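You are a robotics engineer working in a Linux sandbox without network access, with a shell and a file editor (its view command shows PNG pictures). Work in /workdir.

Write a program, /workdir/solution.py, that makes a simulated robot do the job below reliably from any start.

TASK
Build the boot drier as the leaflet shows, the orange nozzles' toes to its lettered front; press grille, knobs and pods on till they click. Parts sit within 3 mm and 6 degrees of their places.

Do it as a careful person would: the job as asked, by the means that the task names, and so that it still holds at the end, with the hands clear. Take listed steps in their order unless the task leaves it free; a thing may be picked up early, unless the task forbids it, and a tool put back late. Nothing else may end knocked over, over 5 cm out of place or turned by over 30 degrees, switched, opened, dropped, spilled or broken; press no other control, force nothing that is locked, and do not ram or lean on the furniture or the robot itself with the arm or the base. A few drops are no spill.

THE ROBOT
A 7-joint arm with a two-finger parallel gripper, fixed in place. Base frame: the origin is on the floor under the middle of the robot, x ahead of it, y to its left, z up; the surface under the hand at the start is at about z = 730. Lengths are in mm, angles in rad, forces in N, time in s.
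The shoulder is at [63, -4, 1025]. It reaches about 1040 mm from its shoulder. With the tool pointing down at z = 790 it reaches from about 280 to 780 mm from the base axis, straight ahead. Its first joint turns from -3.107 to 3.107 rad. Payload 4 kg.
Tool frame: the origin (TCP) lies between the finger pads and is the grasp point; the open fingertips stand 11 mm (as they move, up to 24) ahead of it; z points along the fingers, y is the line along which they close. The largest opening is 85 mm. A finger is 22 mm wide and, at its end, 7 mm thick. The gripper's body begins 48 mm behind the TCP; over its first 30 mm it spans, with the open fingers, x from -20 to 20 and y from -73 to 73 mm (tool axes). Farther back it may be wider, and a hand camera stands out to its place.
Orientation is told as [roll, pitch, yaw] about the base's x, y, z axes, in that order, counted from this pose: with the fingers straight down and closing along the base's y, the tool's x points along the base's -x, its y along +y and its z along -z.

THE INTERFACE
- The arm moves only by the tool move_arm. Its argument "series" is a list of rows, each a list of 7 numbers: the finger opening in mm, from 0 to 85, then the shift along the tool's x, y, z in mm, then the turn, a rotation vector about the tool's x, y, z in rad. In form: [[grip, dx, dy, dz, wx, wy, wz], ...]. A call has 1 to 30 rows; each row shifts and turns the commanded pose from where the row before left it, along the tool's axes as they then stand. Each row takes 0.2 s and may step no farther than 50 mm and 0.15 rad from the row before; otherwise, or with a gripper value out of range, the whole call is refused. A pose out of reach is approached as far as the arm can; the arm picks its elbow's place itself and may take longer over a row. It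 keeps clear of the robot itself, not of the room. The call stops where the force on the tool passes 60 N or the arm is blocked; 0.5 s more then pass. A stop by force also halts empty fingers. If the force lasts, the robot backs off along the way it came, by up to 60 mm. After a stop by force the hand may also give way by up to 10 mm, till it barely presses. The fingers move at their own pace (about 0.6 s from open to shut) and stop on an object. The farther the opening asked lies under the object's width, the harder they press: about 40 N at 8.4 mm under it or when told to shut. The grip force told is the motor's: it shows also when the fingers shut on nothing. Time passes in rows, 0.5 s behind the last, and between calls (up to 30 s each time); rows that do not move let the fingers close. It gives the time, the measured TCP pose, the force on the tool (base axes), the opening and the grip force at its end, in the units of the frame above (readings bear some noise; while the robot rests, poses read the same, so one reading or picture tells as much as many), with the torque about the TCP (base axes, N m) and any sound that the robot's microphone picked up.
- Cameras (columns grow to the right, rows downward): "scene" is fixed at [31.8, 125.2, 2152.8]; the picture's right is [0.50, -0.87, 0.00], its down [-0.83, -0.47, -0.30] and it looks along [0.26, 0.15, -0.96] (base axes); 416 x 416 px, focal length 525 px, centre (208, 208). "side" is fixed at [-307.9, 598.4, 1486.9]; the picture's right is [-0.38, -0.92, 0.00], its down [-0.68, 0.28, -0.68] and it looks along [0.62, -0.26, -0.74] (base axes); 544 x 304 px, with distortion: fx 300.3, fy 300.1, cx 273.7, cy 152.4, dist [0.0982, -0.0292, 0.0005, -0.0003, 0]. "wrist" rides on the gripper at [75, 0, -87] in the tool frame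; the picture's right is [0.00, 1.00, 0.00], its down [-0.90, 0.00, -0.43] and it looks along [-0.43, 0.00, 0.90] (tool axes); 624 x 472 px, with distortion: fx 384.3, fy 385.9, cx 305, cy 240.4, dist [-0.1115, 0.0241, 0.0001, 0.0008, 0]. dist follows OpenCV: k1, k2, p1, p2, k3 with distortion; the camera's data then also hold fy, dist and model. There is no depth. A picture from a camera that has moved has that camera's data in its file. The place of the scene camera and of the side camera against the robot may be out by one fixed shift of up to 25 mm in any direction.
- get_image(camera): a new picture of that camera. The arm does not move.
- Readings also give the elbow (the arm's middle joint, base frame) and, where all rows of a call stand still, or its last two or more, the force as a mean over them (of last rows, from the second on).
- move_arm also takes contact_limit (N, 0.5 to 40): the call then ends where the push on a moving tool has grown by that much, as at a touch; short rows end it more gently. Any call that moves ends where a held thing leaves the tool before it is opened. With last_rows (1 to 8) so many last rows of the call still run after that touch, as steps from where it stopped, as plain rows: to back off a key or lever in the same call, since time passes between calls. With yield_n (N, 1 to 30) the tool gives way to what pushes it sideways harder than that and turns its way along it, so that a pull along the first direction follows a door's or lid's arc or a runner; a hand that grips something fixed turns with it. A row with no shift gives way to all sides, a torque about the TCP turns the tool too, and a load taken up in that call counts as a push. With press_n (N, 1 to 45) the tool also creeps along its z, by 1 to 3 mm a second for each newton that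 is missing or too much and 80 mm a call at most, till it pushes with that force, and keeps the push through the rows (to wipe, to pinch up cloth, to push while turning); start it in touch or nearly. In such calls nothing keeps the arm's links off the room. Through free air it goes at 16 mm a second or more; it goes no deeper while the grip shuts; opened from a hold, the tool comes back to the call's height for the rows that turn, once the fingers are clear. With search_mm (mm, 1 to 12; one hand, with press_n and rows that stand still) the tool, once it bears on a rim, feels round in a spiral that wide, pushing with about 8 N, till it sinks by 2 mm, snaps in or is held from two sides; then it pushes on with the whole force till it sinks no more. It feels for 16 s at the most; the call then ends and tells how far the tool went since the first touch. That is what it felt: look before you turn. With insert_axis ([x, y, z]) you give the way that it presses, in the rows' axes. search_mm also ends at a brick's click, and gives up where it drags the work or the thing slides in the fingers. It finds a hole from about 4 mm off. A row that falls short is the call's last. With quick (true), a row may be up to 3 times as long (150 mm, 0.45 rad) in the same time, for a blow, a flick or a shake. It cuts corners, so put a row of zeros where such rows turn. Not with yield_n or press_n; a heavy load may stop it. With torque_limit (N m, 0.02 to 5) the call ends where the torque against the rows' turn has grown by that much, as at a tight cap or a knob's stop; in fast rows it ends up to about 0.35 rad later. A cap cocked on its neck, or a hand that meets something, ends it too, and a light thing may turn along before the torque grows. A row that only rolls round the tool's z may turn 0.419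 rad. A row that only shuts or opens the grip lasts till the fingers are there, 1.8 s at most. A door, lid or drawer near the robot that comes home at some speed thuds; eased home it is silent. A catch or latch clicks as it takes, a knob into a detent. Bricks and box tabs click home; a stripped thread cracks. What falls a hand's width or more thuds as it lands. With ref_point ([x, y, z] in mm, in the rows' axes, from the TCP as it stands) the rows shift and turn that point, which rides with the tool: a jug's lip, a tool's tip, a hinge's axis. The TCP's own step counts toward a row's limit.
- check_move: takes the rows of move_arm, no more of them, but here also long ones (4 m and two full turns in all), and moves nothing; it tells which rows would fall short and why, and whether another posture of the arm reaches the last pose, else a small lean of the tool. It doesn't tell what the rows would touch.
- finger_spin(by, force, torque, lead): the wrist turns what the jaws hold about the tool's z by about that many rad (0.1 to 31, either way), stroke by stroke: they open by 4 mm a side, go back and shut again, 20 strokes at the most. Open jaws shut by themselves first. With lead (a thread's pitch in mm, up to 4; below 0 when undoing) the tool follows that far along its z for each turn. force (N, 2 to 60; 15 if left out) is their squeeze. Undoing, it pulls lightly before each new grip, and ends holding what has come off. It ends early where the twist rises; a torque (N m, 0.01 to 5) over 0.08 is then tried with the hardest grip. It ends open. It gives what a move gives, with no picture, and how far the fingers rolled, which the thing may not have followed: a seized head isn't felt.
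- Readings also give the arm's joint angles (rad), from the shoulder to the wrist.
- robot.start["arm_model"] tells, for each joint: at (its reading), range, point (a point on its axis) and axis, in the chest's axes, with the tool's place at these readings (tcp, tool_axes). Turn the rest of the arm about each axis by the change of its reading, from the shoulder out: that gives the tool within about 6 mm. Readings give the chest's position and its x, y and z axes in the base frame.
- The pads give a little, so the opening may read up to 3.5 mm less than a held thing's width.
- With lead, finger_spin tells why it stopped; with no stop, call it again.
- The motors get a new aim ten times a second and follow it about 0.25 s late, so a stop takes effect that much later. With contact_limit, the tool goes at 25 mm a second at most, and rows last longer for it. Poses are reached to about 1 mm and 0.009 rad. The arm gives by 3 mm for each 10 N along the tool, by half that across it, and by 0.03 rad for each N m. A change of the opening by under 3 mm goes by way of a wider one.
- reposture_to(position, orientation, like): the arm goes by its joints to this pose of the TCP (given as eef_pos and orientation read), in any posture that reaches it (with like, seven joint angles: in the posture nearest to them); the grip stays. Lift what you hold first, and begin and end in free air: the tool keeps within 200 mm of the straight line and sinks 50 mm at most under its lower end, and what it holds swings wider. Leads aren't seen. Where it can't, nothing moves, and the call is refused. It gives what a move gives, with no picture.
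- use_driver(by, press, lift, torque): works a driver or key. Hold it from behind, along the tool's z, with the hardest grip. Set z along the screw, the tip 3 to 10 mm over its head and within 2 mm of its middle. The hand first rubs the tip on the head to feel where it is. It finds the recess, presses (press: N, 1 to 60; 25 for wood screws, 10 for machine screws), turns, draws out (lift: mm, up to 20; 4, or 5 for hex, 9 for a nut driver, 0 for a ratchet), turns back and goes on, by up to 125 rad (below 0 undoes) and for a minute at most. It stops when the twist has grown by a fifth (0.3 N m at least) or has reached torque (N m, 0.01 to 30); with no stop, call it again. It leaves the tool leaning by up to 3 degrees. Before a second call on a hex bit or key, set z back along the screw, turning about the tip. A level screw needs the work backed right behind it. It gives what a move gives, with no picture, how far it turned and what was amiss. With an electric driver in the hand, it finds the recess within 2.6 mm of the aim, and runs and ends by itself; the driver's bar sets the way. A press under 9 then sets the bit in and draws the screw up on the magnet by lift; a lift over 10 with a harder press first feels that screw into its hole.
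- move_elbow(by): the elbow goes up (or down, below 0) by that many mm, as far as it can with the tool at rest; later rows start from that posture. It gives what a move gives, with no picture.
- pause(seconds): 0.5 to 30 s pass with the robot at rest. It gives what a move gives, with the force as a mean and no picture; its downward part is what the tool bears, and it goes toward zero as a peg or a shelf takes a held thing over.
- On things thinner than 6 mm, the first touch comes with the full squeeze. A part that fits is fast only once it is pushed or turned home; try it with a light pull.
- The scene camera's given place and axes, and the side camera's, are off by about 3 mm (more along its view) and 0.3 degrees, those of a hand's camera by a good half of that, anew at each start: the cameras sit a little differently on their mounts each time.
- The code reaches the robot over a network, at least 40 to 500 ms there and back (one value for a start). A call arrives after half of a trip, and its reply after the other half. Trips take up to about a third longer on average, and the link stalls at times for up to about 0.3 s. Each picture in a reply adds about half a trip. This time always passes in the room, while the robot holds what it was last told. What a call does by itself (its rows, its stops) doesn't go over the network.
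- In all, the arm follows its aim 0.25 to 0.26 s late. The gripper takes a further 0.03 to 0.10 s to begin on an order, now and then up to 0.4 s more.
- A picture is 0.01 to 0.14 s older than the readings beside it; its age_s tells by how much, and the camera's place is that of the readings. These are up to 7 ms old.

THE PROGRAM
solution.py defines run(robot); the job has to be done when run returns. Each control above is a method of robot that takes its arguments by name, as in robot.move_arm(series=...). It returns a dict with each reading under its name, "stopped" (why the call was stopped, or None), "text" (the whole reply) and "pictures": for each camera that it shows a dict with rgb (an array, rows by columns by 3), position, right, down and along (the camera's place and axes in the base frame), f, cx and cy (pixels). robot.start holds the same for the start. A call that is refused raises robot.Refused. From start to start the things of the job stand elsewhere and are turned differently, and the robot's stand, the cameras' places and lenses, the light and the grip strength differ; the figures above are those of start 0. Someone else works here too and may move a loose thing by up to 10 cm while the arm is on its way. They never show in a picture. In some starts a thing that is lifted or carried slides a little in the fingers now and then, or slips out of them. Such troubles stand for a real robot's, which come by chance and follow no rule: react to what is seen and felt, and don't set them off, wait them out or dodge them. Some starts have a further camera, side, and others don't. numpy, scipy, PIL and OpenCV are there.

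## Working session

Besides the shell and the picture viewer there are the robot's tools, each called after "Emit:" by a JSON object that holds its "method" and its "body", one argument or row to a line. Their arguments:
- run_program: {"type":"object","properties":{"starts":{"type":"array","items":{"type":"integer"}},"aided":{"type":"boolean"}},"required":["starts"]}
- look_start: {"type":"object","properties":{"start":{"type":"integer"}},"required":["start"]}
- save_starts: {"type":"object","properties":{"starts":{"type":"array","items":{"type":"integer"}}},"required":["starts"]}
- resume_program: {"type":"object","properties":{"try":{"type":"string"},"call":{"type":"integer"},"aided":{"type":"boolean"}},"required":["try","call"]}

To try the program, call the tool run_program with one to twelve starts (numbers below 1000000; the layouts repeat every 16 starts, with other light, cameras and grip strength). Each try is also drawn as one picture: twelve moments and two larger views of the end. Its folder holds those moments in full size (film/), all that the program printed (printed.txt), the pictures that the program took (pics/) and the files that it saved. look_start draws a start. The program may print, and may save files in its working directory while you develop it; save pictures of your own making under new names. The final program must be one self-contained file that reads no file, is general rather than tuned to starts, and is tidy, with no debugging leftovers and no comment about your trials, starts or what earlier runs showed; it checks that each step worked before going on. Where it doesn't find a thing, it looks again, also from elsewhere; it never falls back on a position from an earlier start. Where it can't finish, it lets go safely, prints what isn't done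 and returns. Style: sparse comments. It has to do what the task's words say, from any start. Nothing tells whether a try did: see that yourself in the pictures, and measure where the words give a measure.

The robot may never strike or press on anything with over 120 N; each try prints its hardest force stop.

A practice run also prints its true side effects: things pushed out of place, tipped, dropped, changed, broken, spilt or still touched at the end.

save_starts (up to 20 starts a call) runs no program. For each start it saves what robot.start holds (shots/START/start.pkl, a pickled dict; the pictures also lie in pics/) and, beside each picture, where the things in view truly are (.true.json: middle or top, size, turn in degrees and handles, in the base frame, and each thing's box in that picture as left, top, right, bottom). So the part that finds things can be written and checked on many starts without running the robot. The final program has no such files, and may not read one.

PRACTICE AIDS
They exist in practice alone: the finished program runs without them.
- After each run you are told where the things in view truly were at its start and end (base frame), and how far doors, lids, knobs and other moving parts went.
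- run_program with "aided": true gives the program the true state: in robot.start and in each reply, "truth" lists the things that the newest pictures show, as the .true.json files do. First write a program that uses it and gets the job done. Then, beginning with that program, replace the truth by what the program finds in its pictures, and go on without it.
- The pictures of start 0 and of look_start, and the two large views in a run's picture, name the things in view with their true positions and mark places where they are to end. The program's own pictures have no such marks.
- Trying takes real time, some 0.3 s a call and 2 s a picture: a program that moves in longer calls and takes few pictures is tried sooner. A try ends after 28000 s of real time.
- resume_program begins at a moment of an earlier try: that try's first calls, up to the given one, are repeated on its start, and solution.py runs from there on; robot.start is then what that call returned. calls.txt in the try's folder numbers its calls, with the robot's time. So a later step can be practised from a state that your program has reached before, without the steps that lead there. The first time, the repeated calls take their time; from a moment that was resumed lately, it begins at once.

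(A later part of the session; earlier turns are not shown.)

View /workdir/v/scene0.png

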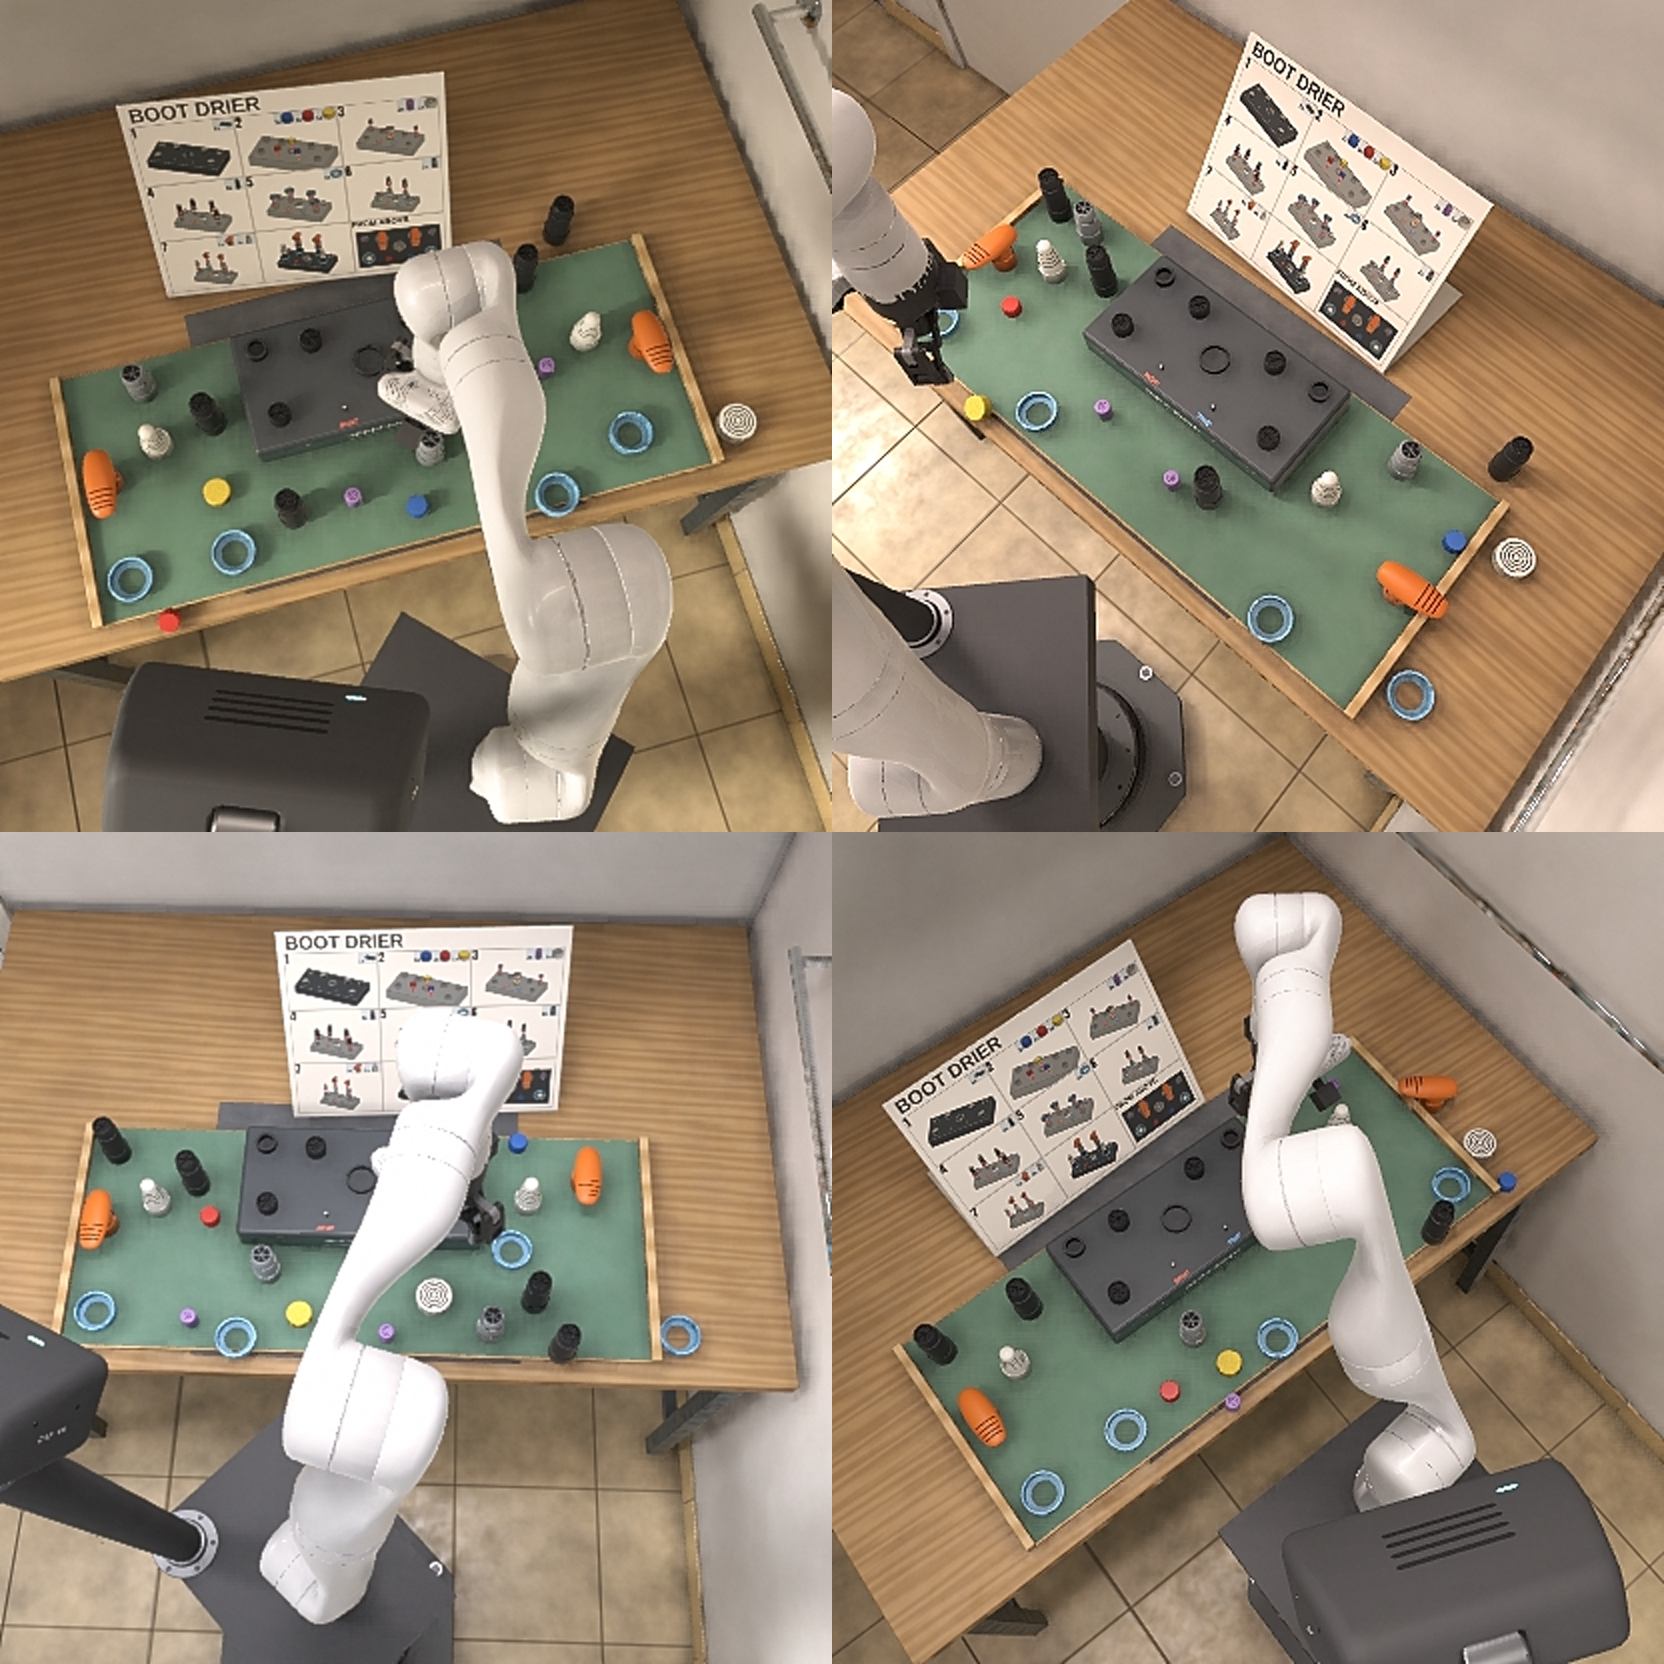

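View /workdir/v/scene1.png

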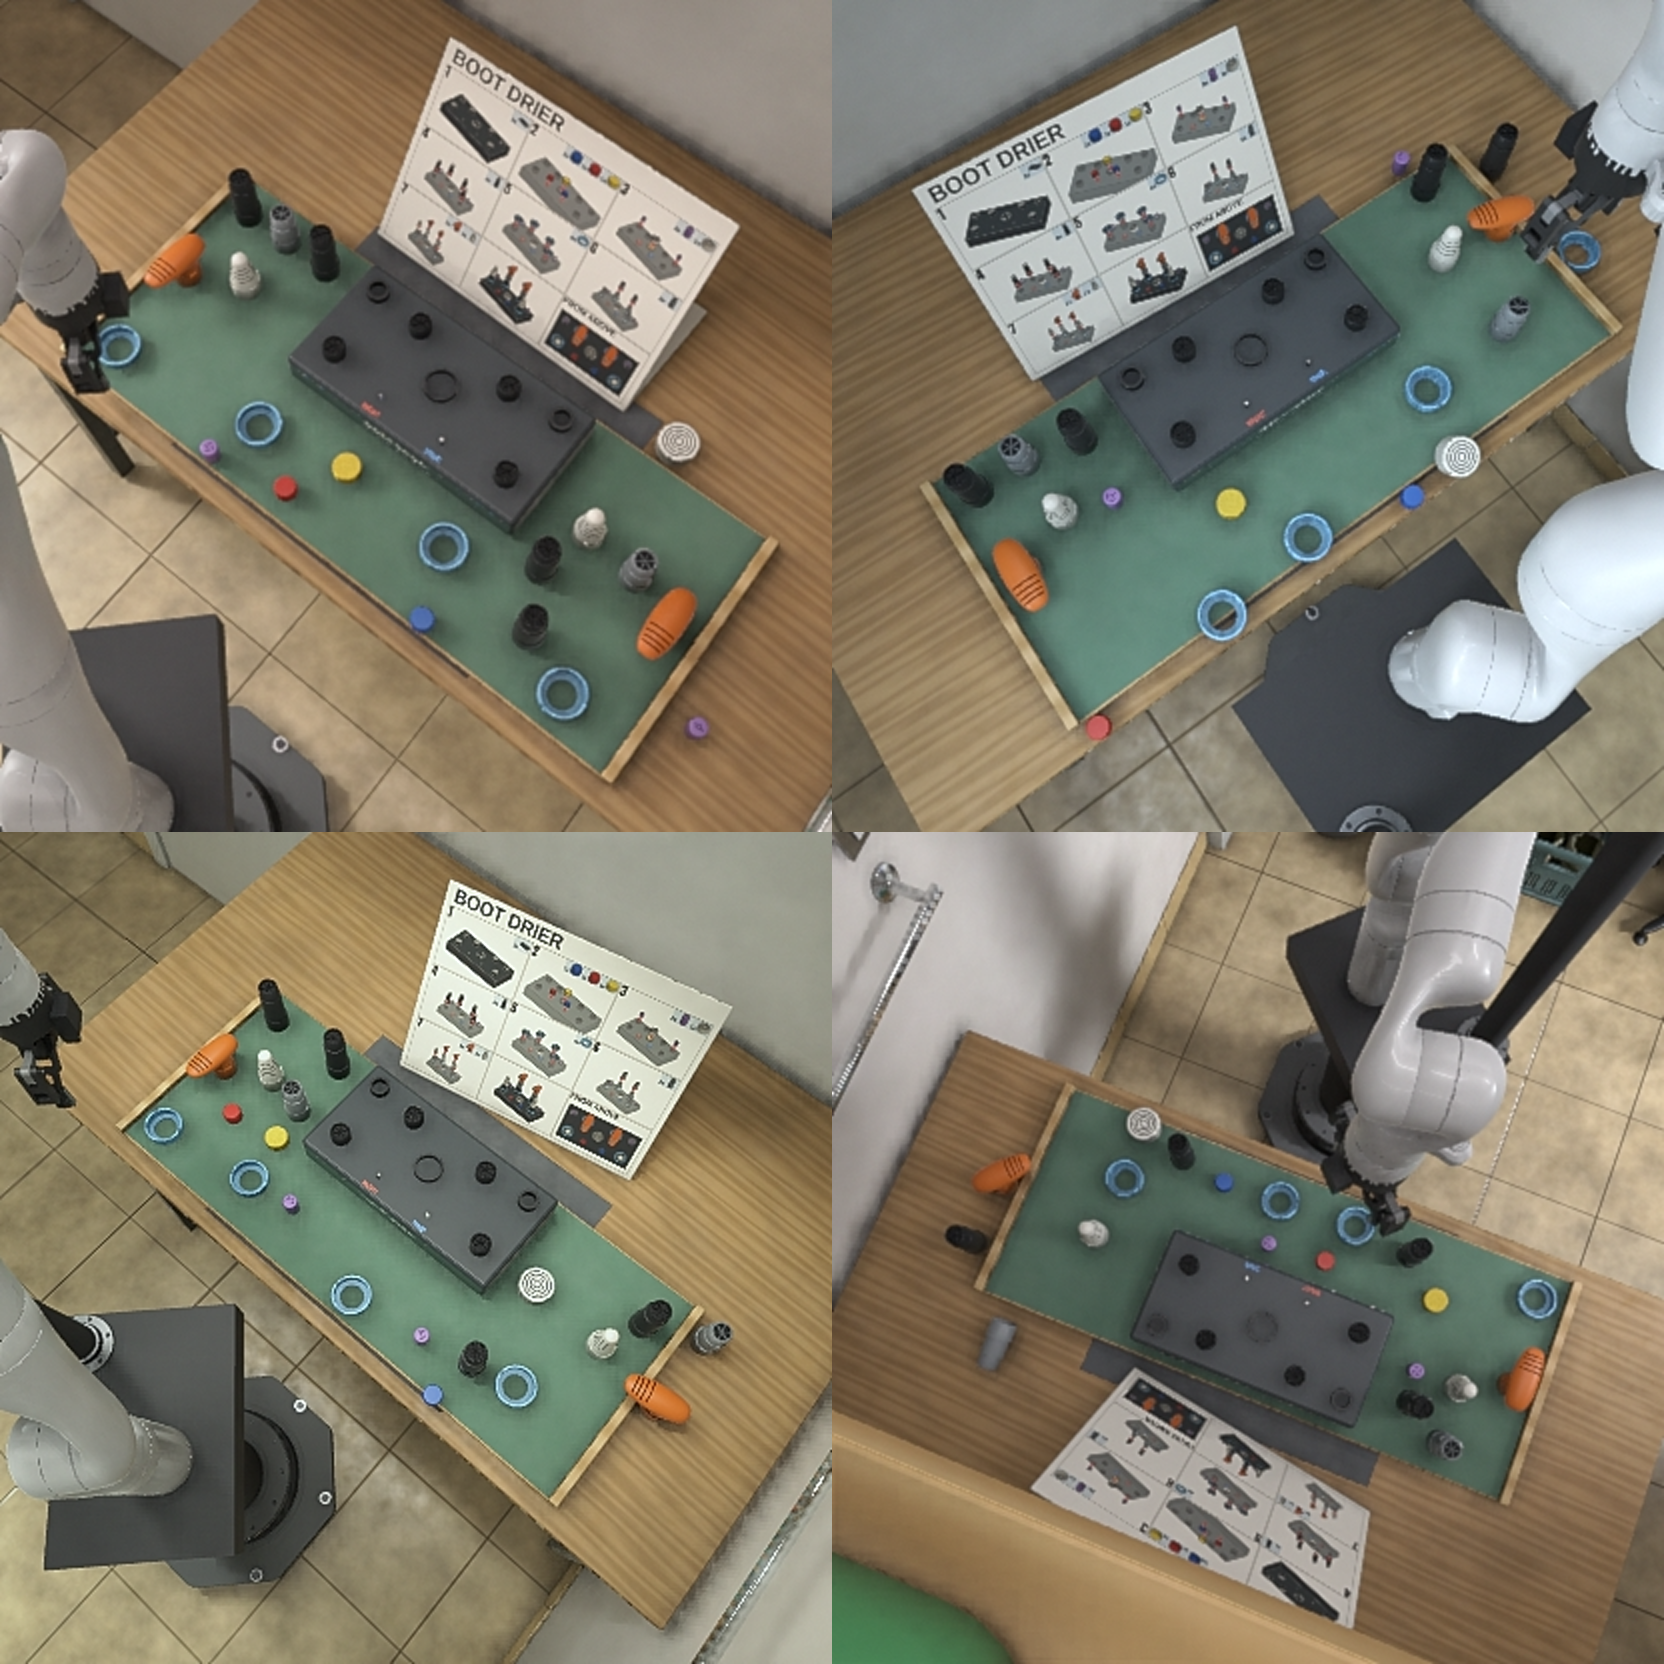

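View /workdir/v/scene2.png

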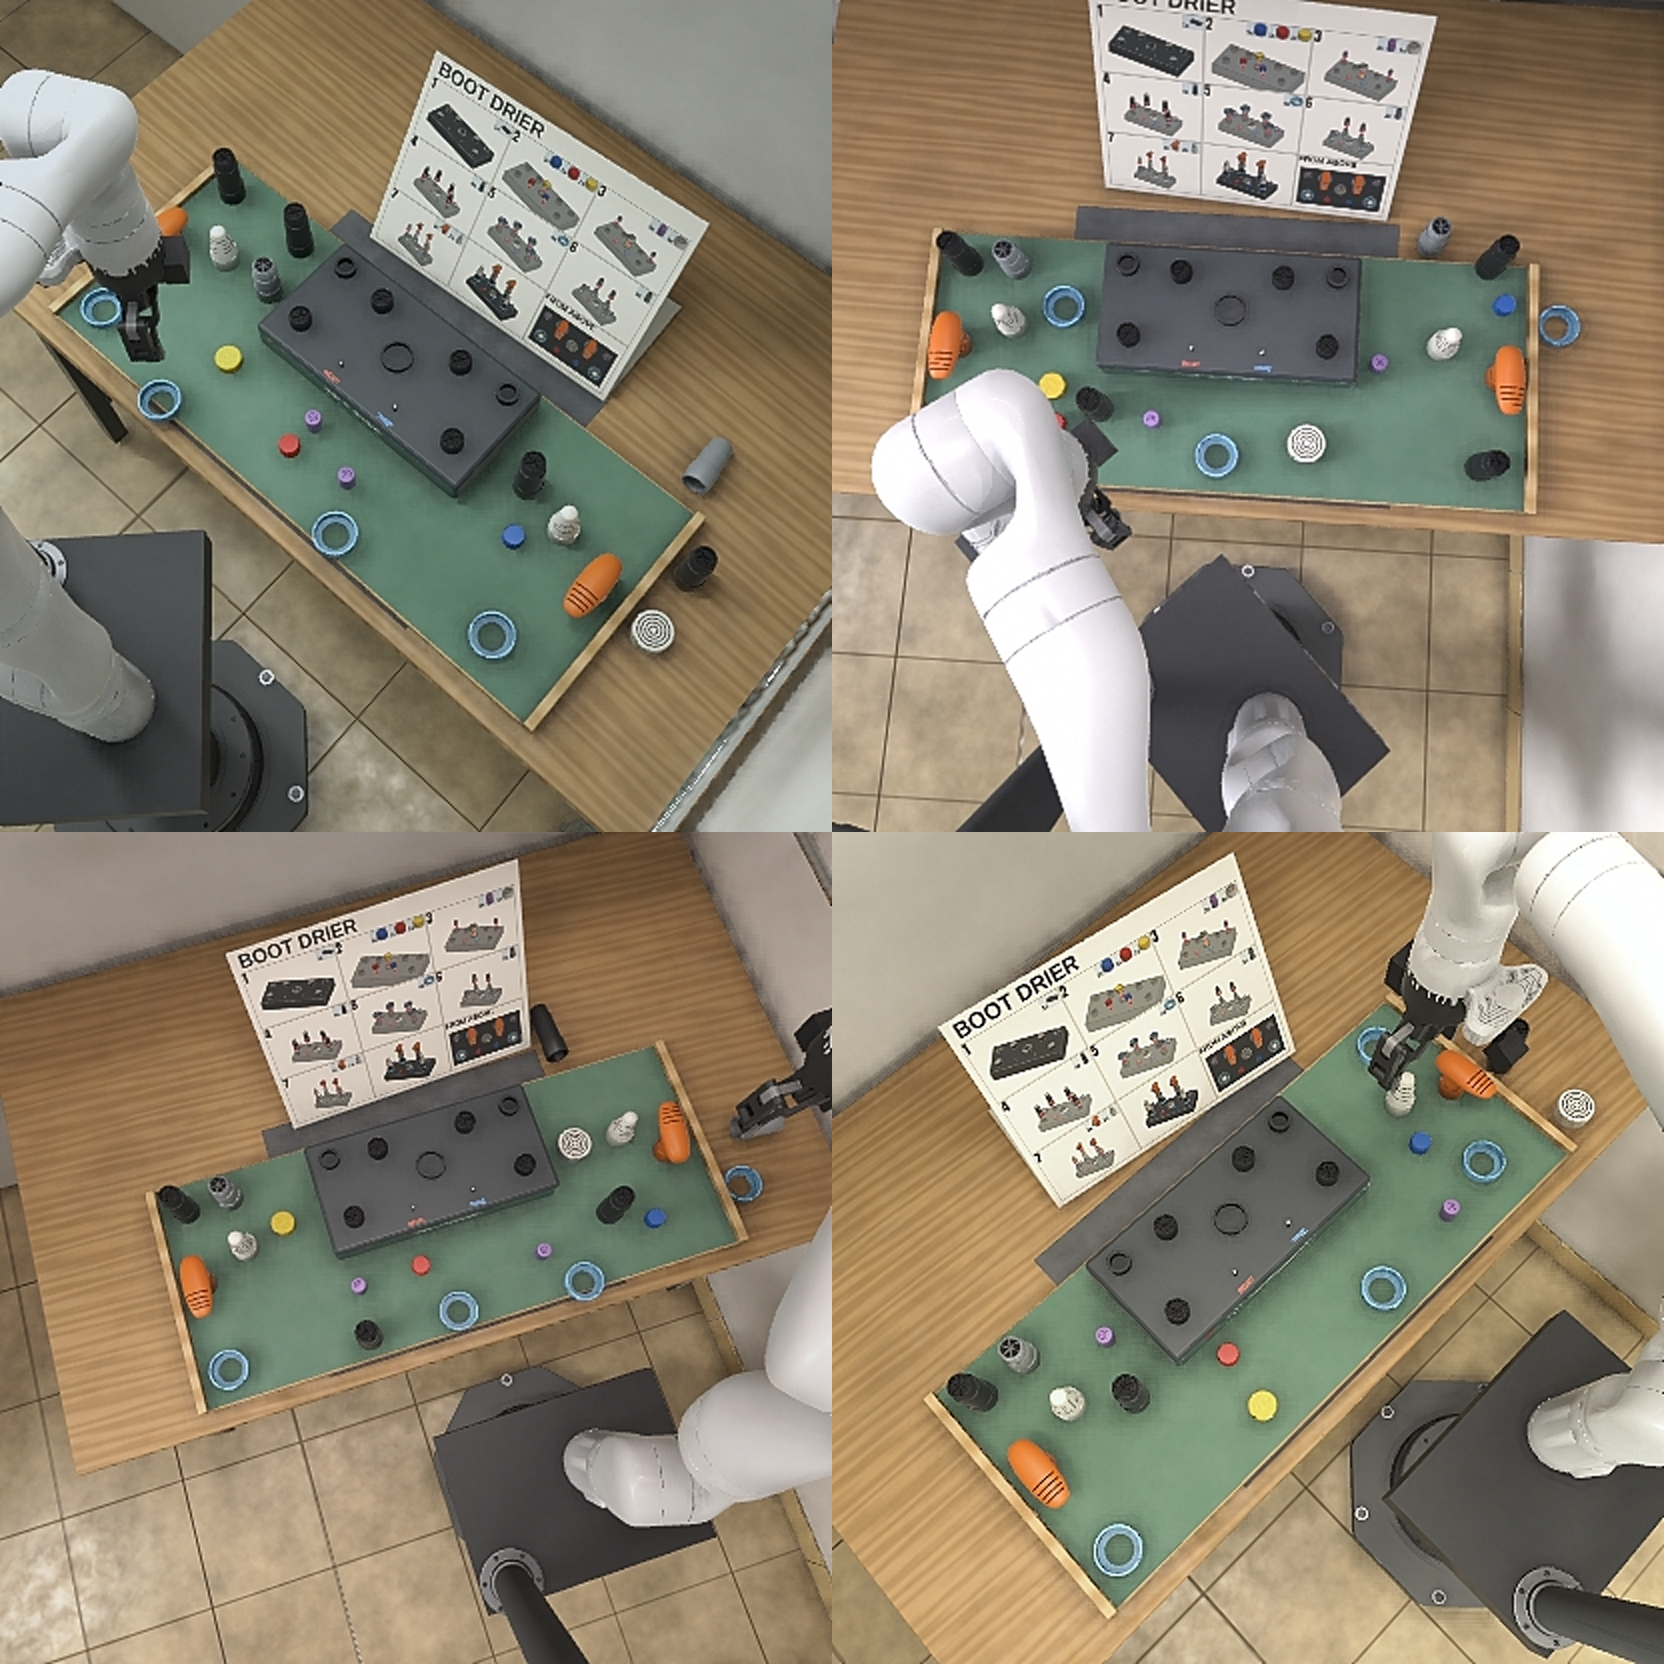

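View /workdir/v/scene3.png

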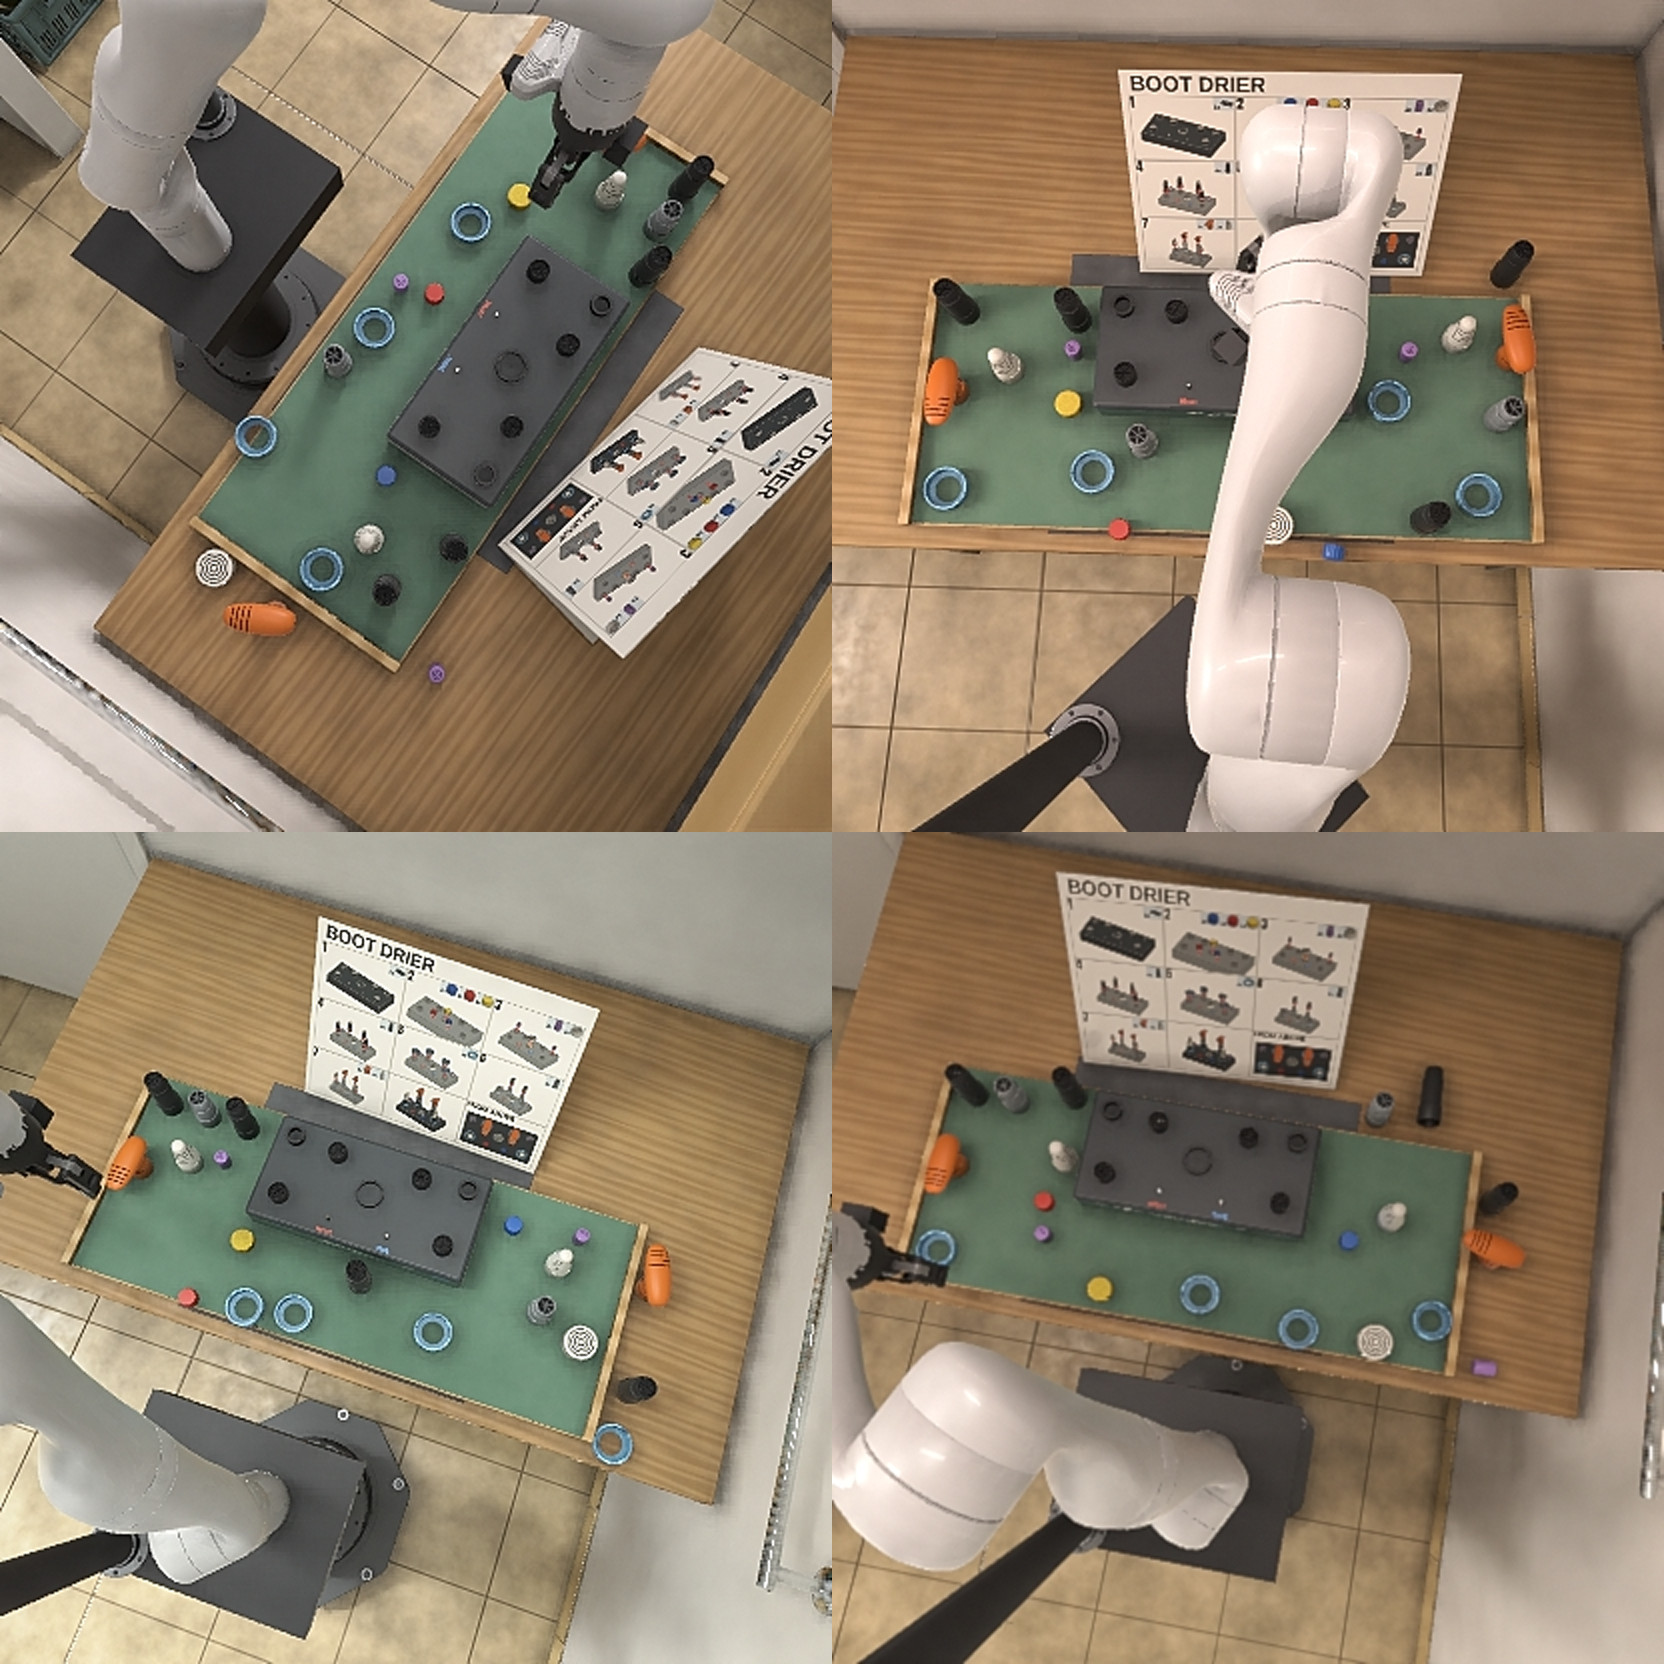

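```bash
cd /workdir; python3 -c "
import json,collections,numpy as np
for i in range(16):
    al={}
    for c in ['scene','wrist','side']:
        t=json.load(open(f'shots/{i}/pics/000_{c}.true.json'))
        for th in t['things']:
            al[(th['name'],tuple(th.get('centre',[])))]=th
    cnt=collections.Counter(k[0] for k in al)
    print(i,dict(cnt))
    for k,th in al.items():
        c=th['centre']; r=np.hypot(c[0]-60,c[1])
        if th['tilt']!=0 or th['foot_top_z'][0]!=742 or r>700 or r<300: print('    ',th['name'],c,th['size'],th['yaw'],th['tilt'],th['foot_top_z'],'r',round(r), {a:b for a,b in th.items() if a not in ('name','centre','size','yaw','tilt','foot_top_z','box')})
    print('   boots',[(th['centre'],th['yaw']) for k,th in al.items() if k[0]=='boot nozzle'])
"
```

```text
0 {'black riser pipe': 4, 'drip cup': 4, 'grey extension pipe': 2, 'boot nozzle': 2, 'cone nozzle': 2, 'air filter': 1, 'scent pod': 1}
     grey extension pipe [249.0, 686.0, 779.0] [39.0, 39.0, 75.0] -45.0 0 [742.0, 817.0] r 712 {}
     black riser pipe [762.0, 298.0, 777.0] [39.0, 39.0, 95.0] -171.0 0 [730.0, 825.0] r 763 {}
   boots [([103.0, 642.0, 775.0], -45.0), ([650.0, 96.0, 775.0], -45.0)]
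1 {'black riser pipe': 4, 'drip cup': 4, 'grey extension pipe': 2, 'boot nozzle': 2, 'cone nozzle': 2, 'air filter': 1, 'scent pod': 1}
     black riser pipe [129.0, 806.0, 789.0] [39.0, 39.0, 95.0] -45.0 0 [742.0, 837.0] r 809 {}
     grey extension pipe [178.0, 757.0, 779.0] [39.0, 39.0, 75.0] -45.0 0 [742.0, 817.0] r 766 {}
     boot nozzle [32.0, 713.0, 775.0] [41.0, 96.0, 67.0] -45.0 0 [742.0, 809.0] r 714 {}
     black riser pipe [751.0, 315.0, 777.0] [39.0, 39.0, 95.0] -180.0 0 [730.0, 825.0] r 759 {}
     drip cup [569.0, 26.0, 738.0] [58.0, 58.0, 16.0] 178.0 0 [730.0, 746.0] r 510 {}
     air filter [10.0, 471.0, 747.0] [37.0, 37.0, 18.0] -23.0 32 [726.0, 767.0] r 474 {}
   boots [([32.0, 713.0, 775.0], -45.0), ([582.0, 148.0, 775.0], 47.0)]
2 {'black riser pipe': 4, 'drip cup': 4, 'grey extension pipe': 2, 'boot nozzle': 2, 'cone nozzle': 2, 'air filter': 1, 'scent pod': 1}
     black riser pipe [235.0, 700.0, 789.0] [39.0, 39.0, 95.0] -45.0 0 [742.0, 837.0] r 722 {}
     drip cup [648.0, -95.0, 738.0] [58.0, 58.0, 16.0] 127.0 0 [730.0, 746.0] r 596 {}
   boots [([138.0, 607.0, 775.0], -45.0), ([714.0, 160.0, 775.0], -49.0)]
3 {'black riser pipe': 4, 'drip cup': 4, 'grey extension pipe': 2, 'boot nozzle': 2, 'cone nozzle': 2, 'air filter': 1, 'scent pod': 1}
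     drip cup [323.0, -17.0, 750.0] [58.0, 58.0, 16.0] 93.0 0 [742.0, 758.0] r 264 {}
     grey extension pipe [722.0, -371.0, 749.0] [39.0, 39.0, 75.0] 93.0 94 [718.0, 779.0] r 759 {}
     boot nozzle [493.0, -460.0, 763.0] [41.0, 96.0, 67.0] 145.0 0 [730.0, 797.0] r 632 {}
     air filter [337.0, 61.0, 751.0] [37.0, 37.0, 18.0] -4.0 0 [742.0, 760.0] r 284 {}
     scent pod [289.0, 92.0, 746.0] [22.0, 22.0, 32.0] -131.0 0 [730.0, 762.0] r 247 {}
   boots [([477.0, 382.0, 775.0], -90.0), ([493.0, -460.0, 763.0], 145.0)]
4 {'black riser pipe': 4, 'drip cup': 4, 'grey extension pipe': 2, 'boot nozzle': 2, 'cone nozzle': 2, 'air filter': 1, 'scent pod': 1}
     black riser pipe [334.0, 672.0, 789.0] [39.0, 39.0, 95.0] -45.0 0 [742.0, 837.0] r 726 {}
     black riser pipe [235.0, 771.0, 789.0] [39.0, 39.0, 95.0] -45.0 0 [742.0, 837.0] r 791 {}
     grey extension pipe [284.0, 721.0, 779.0] [39.0, 39.0, 75.0] -45.0 0 [742.0, 817.0] r 755 {}
   boots [([138.0, 678.0, 775.0], -45.0), ([685.0, 131.0, 775.0], -45.0)]
5 {'black riser pipe': 4, 'drip cup': 4, 'grey extension pipe': 2, 'boot nozzle': 2, 'cone nozzle': 2, 'air filter': 1, 'scent pod': 1}
     drip cup [254.0, 164.0, 750.0] [58.0, 58.0, 16.0] 143.0 0 [742.0, 758.0] r 254 {}
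     drip cup [269.0, 23.0, 750.0] [58.0, 58.0, 16.0] -62.0 0 [742.0, 758.0] r 210 {}
     drip cup [373.0, -531.0, 738.0] [58.0, 58.0, 16.0] 150.0 0 [730.0, 746.0] r 616 {}
     black riser pipe [549.0, -522.0, 777.0] [39.0, 39.0, 95.0] -68.0 0 [730.0, 825.0] r 715 {}
   boots [([427.0, 332.0, 775.0], -90.0), ([468.0, -448.0, 775.0], 163.0)]
6 {'black riser pipe': 4, 'drip cup': 4, 'grey extension pipe': 2, 'boot nozzle': 2, 'cone nozzle': 2, 'air filter': 1, 'scent pod': 1}
     black riser pipe [235.0, 700.0, 789.0] [39.0, 39.0, 95.0] -45.0 0 [742.0, 837.0] r 722 {}
     black riser pipe [757.0, 137.0, 789.0] [39.0, 39.0, 95.0] -21.0 0 [742.0, 837.0] r 710 {}
     grey extension pipe [846.0, 107.0, 767.0] [39.0, 39.0, 75.0] -6.0 0 [730.0, 805.0] r 793 {}
     boot nozzle [747.0, 27.0, 763.0] [41.0, 96.0, 67.0] -124.0 0 [730.0, 797.0] r 688 {}
   boots [([138.0, 607.0, 775.0], -45.0), ([747.0, 27.0, 763.0], -124.0)]
7 {'black riser pipe': 4, 'drip cup': 4, 'grey extension pipe': 2, 'boot nozzle': 2, 'cone nozzle': 2, 'air filter': 1, 'scent pod': 1}
     grey extension pipe [284.0, 721.0, 779.0] [39.0, 39.0, 75.0] -45.0 0 [742.0, 817.0] r 755 {}
     black riser pipe [826.0, 154.0, 777.0] [39.0, 39.0, 95.0] -42.0 0 [730.0, 825.0] r 781 {}
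     grey extension pipe [851.0, 317.0, 749.0] [39.0, 39.0, 75.0] -45.0 94 [724.0, 773.0] r 852 {}
     boot nozzle [740.0, 80.0, 763.0] [41.0, 96.0, 67.0] -89.0 0 [730.0, 797.0] r 685 {}
   boots [([138.0, 678.0, 775.0], -45.0), ([740.0, 80.0, 763.0], -89.0)]
8 {'black riser pipe': 4, 'drip cup': 4, 'grey extension pipe': 2, 'boot nozzle': 2, 'cone nozzle': 2, 'air filter': 1, 'scent pod': 1}
     black riser pipe [199.0, 735.0, 789.0] [39.0, 39.0, 95.0] -45.0 0 [742.0, 837.0] r 748 {}
     black riser pipe [785.0, 115.0, 777.0] [39.0, 39.0, 95.0] 101.0 0 [730.0, 825.0] r 734 {}
     grey extension pipe [833.0, 262.0, 748.0] [39.0, 39.0, 75.0] 142.0 93 [718.0, 778.0] r 816 {}
   boots [([103.0, 642.0, 775.0], -45.0), ([650.0, 96.0, 775.0], -45.0)]
9 {'black riser pipe': 4, 'drip cup': 4, 'grey extension pipe': 2, 'boot nozzle': 2, 'cone nozzle': 2, 'air filter': 1, 'scent pod': 1}
     black riser pipe [164.0, 771.0, 789.0] [39.0, 39.0, 95.0] -45.0 0 [742.0, 837.0] r 778 {}
     grey extension pipe [214.0, 721.0, 779.0] [39.0, 39.0, 75.0] -45.0 0 [742.0, 817.0] r 737 {}
     black riser pipe [726.0, 268.0, 789.0] [39.0, 39.0, 95.0] -100.0 0 [742.0, 837.0] r 718 {}
     drip cup [742.0, 138.0, 738.0] [58.0, 58.0, 16.0] -9.0 0 [730.0, 746.0] r 696 {}
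     grey extension pipe [690.0, 351.0, 767.0] [39.0, 39.0, 75.0] -6.0 0 [730.0, 805.0] r 721 {}
   boots [([68.0, 678.0, 775.0], -45.0), ([614.0, 131.0, 775.0], -45.0)]
10 {'black riser pipe': 4, 'drip cup': 4, 'grey extension pipe': 2, 'boot nozzle': 2, 'cone nozzle': 2, 'air filter': 1, 'scent pod': 1}
     drip cup [330.0, 121.0, 750.0] [58.0, 58.0, 16.0] -60.0 0 [742.0, 758.0] r 296 {}
     black riser pipe [611.0, 479.0, 789.0] [39.0, 39.0, 95.0] -90.0 0 [742.0, 837.0] r 730 {}
     black riser pipe [731.0, -168.0, 748.0] [39.0, 39.0, 95.0] 86.0 92 [721.0, 776.0] r 692 {}
     drip cup [388.0, -376.0, 738.0] [58.0, 58.0, 16.0] 99.0 0 [730.0, 746.0] r 499 {}
     drip cup [315.0, -77.0, 750.0] [58.0, 58.0, 16.0] -81.0 0 [742.0, 758.0] r 266 {}
     grey extension pipe [472.0, -436.0, 749.0] [39.0, 39.0, 75.0] 174.0 94 [723.0, 774.0] r 600 {}
   boots [([477.0, 482.0, 775.0], -90.0), ([489.0, -279.0, 775.0], 83.0)]
11 {'black riser pipe': 4, 'drip cup': 4, 'grey extension pipe': 2, 'boot nozzle': 2, 'cone nozzle': 2, 'air filter': 1, 'scent pod': 1}
     drip cup [350.0, 27.0, 750.0] [58.0, 58.0, 16.0] -159.0 0 [742.0, 758.0] r 291 {}
     black riser pipe [611.0, 499.0, 789.0] [39.0, 39.0, 95.0] -90.0 0 [742.0, 837.0] r 743 {}
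     black riser pipe [604.0, -362.0, 777.0] [39.0, 39.0, 95.0] 12.0 0 [730.0, 825.0] r 653 {}
     black riser pipe [469.0, -363.0, 777.0] [39.0, 39.0, 95.0] -21.0 0 [730.0, 825.0] r 547 {}
     grey extension pipe [665.0, -363.0, 767.0] [39.0, 39.0, 75.0] 165.0 0 [730.0, 805.0] r 706 {}
   boots [([477.0, 502.0, 775.0], -90.0), ([477.0, -271.0, 775.0], -90.0)]
12 {'black riser pipe': 4, 'drip cup': 4, 'grey extension pipe': 2, 'boot nozzle': 2, 'cone nozzle': 2, 'air filter': 1, 'scent pod': 1}
     drip cup [353.0, 39.0, 750.0] [58.0, 58.0, 16.0] 3.0 0 [742.0, 758.0] r 296 {}
     black riser pipe [611.0, 479.0, 789.0] [39.0, 39.0, 95.0] -90.0 0 [742.0, 837.0] r 730 {}
     grey extension pipe [341.0, -35.0, 779.0] [39.0, 39.0, 75.0] -59.0 0 [742.0, 817.0] r 283 {}
     boot nozzle [465.0, -386.0, 763.0] [41.0, 96.0, 67.0] -62.0 0 [730.0, 797.0] r 559 {}
   boots [([477.0, 482.0, 775.0], -90.0), ([465.0, -386.0, 763.0], -62.0)]
13 {'black riser pipe': 4, 'drip cup': 4, 'grey extension pipe': 2, 'boot nozzle': 2, 'cone nozzle': 2, 'air filter': 1, 'scent pod': 1}
     black riser pipe [199.0, 735.0, 789.0] [39.0, 39.0, 95.0] -45.0 0 [742.0, 837.0] r 748 {}
     black riser pipe [820.0, 235.0, 777.0] [39.0, 39.0, 95.0] -28.0 0 [730.0, 825.0] r 796 {}
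   boots [([103.0, 642.0, 775.0], -45.0), ([732.0, 153.0, 775.0], 144.0)]
14 {'black riser pipe': 4, 'drip cup': 4, 'grey extension pipe': 2, 'boot nozzle': 2, 'cone nozzle': 2, 'air filter': 1, 'scent pod': 1}
     drip cup [340.0, 50.0, 750.0] [58.0, 58.0, 16.0] -1.0 0 [742.0, 758.0] r 284 {}
     drip cup [325.0, 127.0, 750.0] [58.0, 58.0, 16.0] 94.0 0 [742.0, 758.0] r 294 {}
     black riser pipe [394.0, -482.0, 777.0] [39.0, 39.0, 95.0] -167.0 0 [730.0, 825.0] r 586 {}
     drip cup [309.0, -476.0, 738.0] [58.0, 58.0, 16.0] -90.0 0 [730.0, 746.0] r 537 {}
     boot nozzle [573.0, -469.0, 763.0] [41.0, 96.0, 67.0] 106.0 0 [730.0, 797.0] r 695 {}
   boots [([477.0, 382.0, 775.0], -90.0), ([573.0, -469.0, 763.0], 106.0)]
15 {'black riser pipe': 4, 'drip cup': 4, 'grey extension pipe': 2, 'boot nozzle': 2, 'cone nozzle': 2, 'air filter': 1, 'scent pod': 1}
     drip cup [304.0, 57.0, 750.0] [58.0, 58.0, 16.0] 136.0 0 [742.0, 758.0] r 251 {}
     black riser pipe [691.0, -252.0, 748.0] [39.0, 39.0, 95.0] 93.0 92 [719.0, 777.0] r 679 {}
     drip cup [278.0, -101.0, 750.0] [58.0, 58.0, 16.0] -119.0 0 [742.0, 758.0] r 240 {}
     black riser pipe [529.0, -370.0, 777.0] [39.0, 39.0, 95.0] 97.0 0 [730.0, 825.0] r 597 {}
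     grey extension pipe [645.0, -171.0, 767.0] [39.0, 39.0, 75.0] -86.0 0 [730.0, 805.0] r 609 {}
     boot nozzle [450.0, -371.0, 763.0] [41.0, 96.0, 67.0] 168.0 0 [730.0, 797.0] r 538 {}
   boots [([427.0, 482.0, 775.0], -90.0), ([450.0, -371.0, 763.0], 168.0)]
```

Emit:
{"method": "look_start", "body": {
  "start": 8
}}

```text
t: 0.0
eef_pos: [175.4, 332.6, 1111.7]
orientation: [0.0, 0.0, 0.0]
ft_force: [-0.3, 0.0, 0.7]
moment: [-0.02, 0.0, -0.02]
opening: 84.8
finger_force: 0.1
joint angles: [1.236, 0.093, 0.002, 1.552, 0.0, 1.497, 1.909]
elbow: [78.2, 36.5, 1443.2]
chest position: [0.2, 0.1, 1024.8]
chest axes: [[1.0, 0.0, 0.0], [0.0, 1.0, 0.0], [0.0, 0.0, 1.0]]
pictures: runs/002_start8/pics/000_scene.png, runs/002_start8/pics/000_wrist.png, runs/002_start8/pics/000_side.png
```

```bash
cd /workdir; python3 -c "
import pickle,numpy as np
s=pickle.load(open('shots/0/start.pkl','rb'))
p=s['pictures']['scene']
def bp(u,v,z):
    d=p['along']+p['right']*(u-p['cx'])/p['f']+p['down']*(v-p['cy'])/p['f']
    return (p['position']+d*(z-p['position'][2])/d[2]).round()
for uv in [(167,296),(450,270)]: print(bp(uv[0]/2,uv[1]/2,730))
for z in (900,950,1000):
  print([bp(uv[0]/2,uv[1]/2,z) for uv in [(117,106),(443,72)]])
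for uv in [(257,349),(310,340),(280,413),(368,358),(344,407)]: print(bp(uv[0]/2,uv[1]/2,790))
"; ls pics
```

```text
[393. 753. 730.]
[636. 412. 730.]
[array([552., 896., 900.]), array([822., 533., 900.])]
[array([532., 865., 950.]), array([791., 516., 950.])]
[array([ 511.,  834., 1000.]), array([ 759.,  500., 1000.])]
[373. 574. 790.]
[421. 517. 790.]
[310. 497. 790.]
[438. 433. 790.]
[361. 426. 790.]
```

View /workdir/runs/002_start8/pics/000_scene.png

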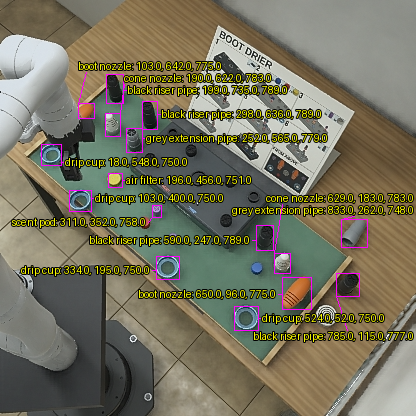

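```bash
cd /workdir; mkdir -p dev; cat > dev/lib0.py <<'EOF'
import time, pickle
import numpy as np, cv2
from scipy.spatial.transform import Rotation as Rot
R0 = np.diag([-1.0, 1.0, -1.0])
def rot_of(rpy): return Rot.from_euler('xyz', rpy).as_matrix() @ R0
def down(yaw, tilt=0.0):
    return Rot.from_euler('z', yaw).as_matrix() @ Rot.from_euler('y', -tilt).as_matrix() @ R0
class Arm:
    def __init__(s, robot):
        s.r = robot; s.take(robot.start); s.grip = 85.0; s.log=[]
    def take(s, rep):
        s.rep = rep; s.p = np.array(rep['eef_pos'], float); s.R = rot_of(rep['orientation'])
    def rows(s, p, R, grip=None, step=45.0, p0=None, R0_=None):
        g = s.grip if grip is None else grip
        p0 = s.p if p0 is None else p0; Ra = s.R if R0_ is None else R0_
        w = Rot.from_matrix(Ra.T @ R).as_rotvec(); d = np.array(p, float) - p0
        n = int(max(1, np.ceil(np.linalg.norm(d) / step), np.ceil(np.linalg.norm(w) / 0.14)))
        out = []
        for i in range(n):
            Ri = Ra @ Rot.from_rotvec(w * i / n).as_matrix()
            out.append([float(g), *map(float, Ri.T @ d / n), *map(float, w / n)])
        return out
    def go(s, p, R=None, grip=None, step=45.0, **kw):
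        R = s.R if R is None else R
        rows = s.rows(p, R, grip, step)
        if grip is not None: s.grip = grip
        for i in range(0, len(rows), 30):
            t=time.time(); rep = s.r.move_arm(series=rows[i:i+30], **kw); s.take(rep)
        print('go', np.round(p,1), '->', s.p, 'ang err %.4f'%Rot.from_matrix(s.R.T@R).magnitude(), rep['stopped'], 'q',rep['joint angles'], 'F', rep['ft_force'], 'op', rep['opening'], rep['finger_force'], list(rep.get('pictures',{})), 't',rep['t'])
        return rep
    def shot(s, name, cam='wrist'):
        rep = s.r.get_image(camera=cam)
        d = dict(rep['pictures'][cam]); d['rgb']=np.array(d['rgb']); d['tcp']=s.p.copy(); d['R']=s.R.copy(); d['truth']=rep.get('truth')
        pickle.dump(d, open(f'x_{name}.pkl','wb'))
        return d
CAM = np.array([75.0, 0, -87])
def cam_pose(target, dist, yaw, tilt):
    R = down(yaw, tilt); a = R @ np.array([-0.43, 0, 0.903])
    return np.array(target) - a*dist - R @ CAM, R
EOF
cat dev/lib0.py > solution.py; cat >> solution.py <<'EOF'
def run(robot):
    a = Arm(robot)
    rep = a.go(a.p + [0,0,30]); print(rep['text']); print(rep.keys())
    yaw = 0.62
    c = np.array([575, 625, 860.]); u = np.array([0.58,-0.81,0]); v = np.array([0.81*0.5,0.58*0.5,0.866])
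    p,R = cam_pose(c+v*-20, 380, yaw, 0.6); a.go(p,R); a.shot('leaf')
    k=0
    for dv in (80, -10, -90):
        for du in (-130, 0, 130):
            p,R = cam_pose(c+u*du+v*dv, 210, yaw, 0.6 if dv>-50 else 0.4); a.go(p,R); a.shot(f'leaf{k}'); k+=1
    a.go([380,380,1050], down(0.5))
    print(robot.get_image(camera='scene').keys())
EOF
```

```text
(no output)
```

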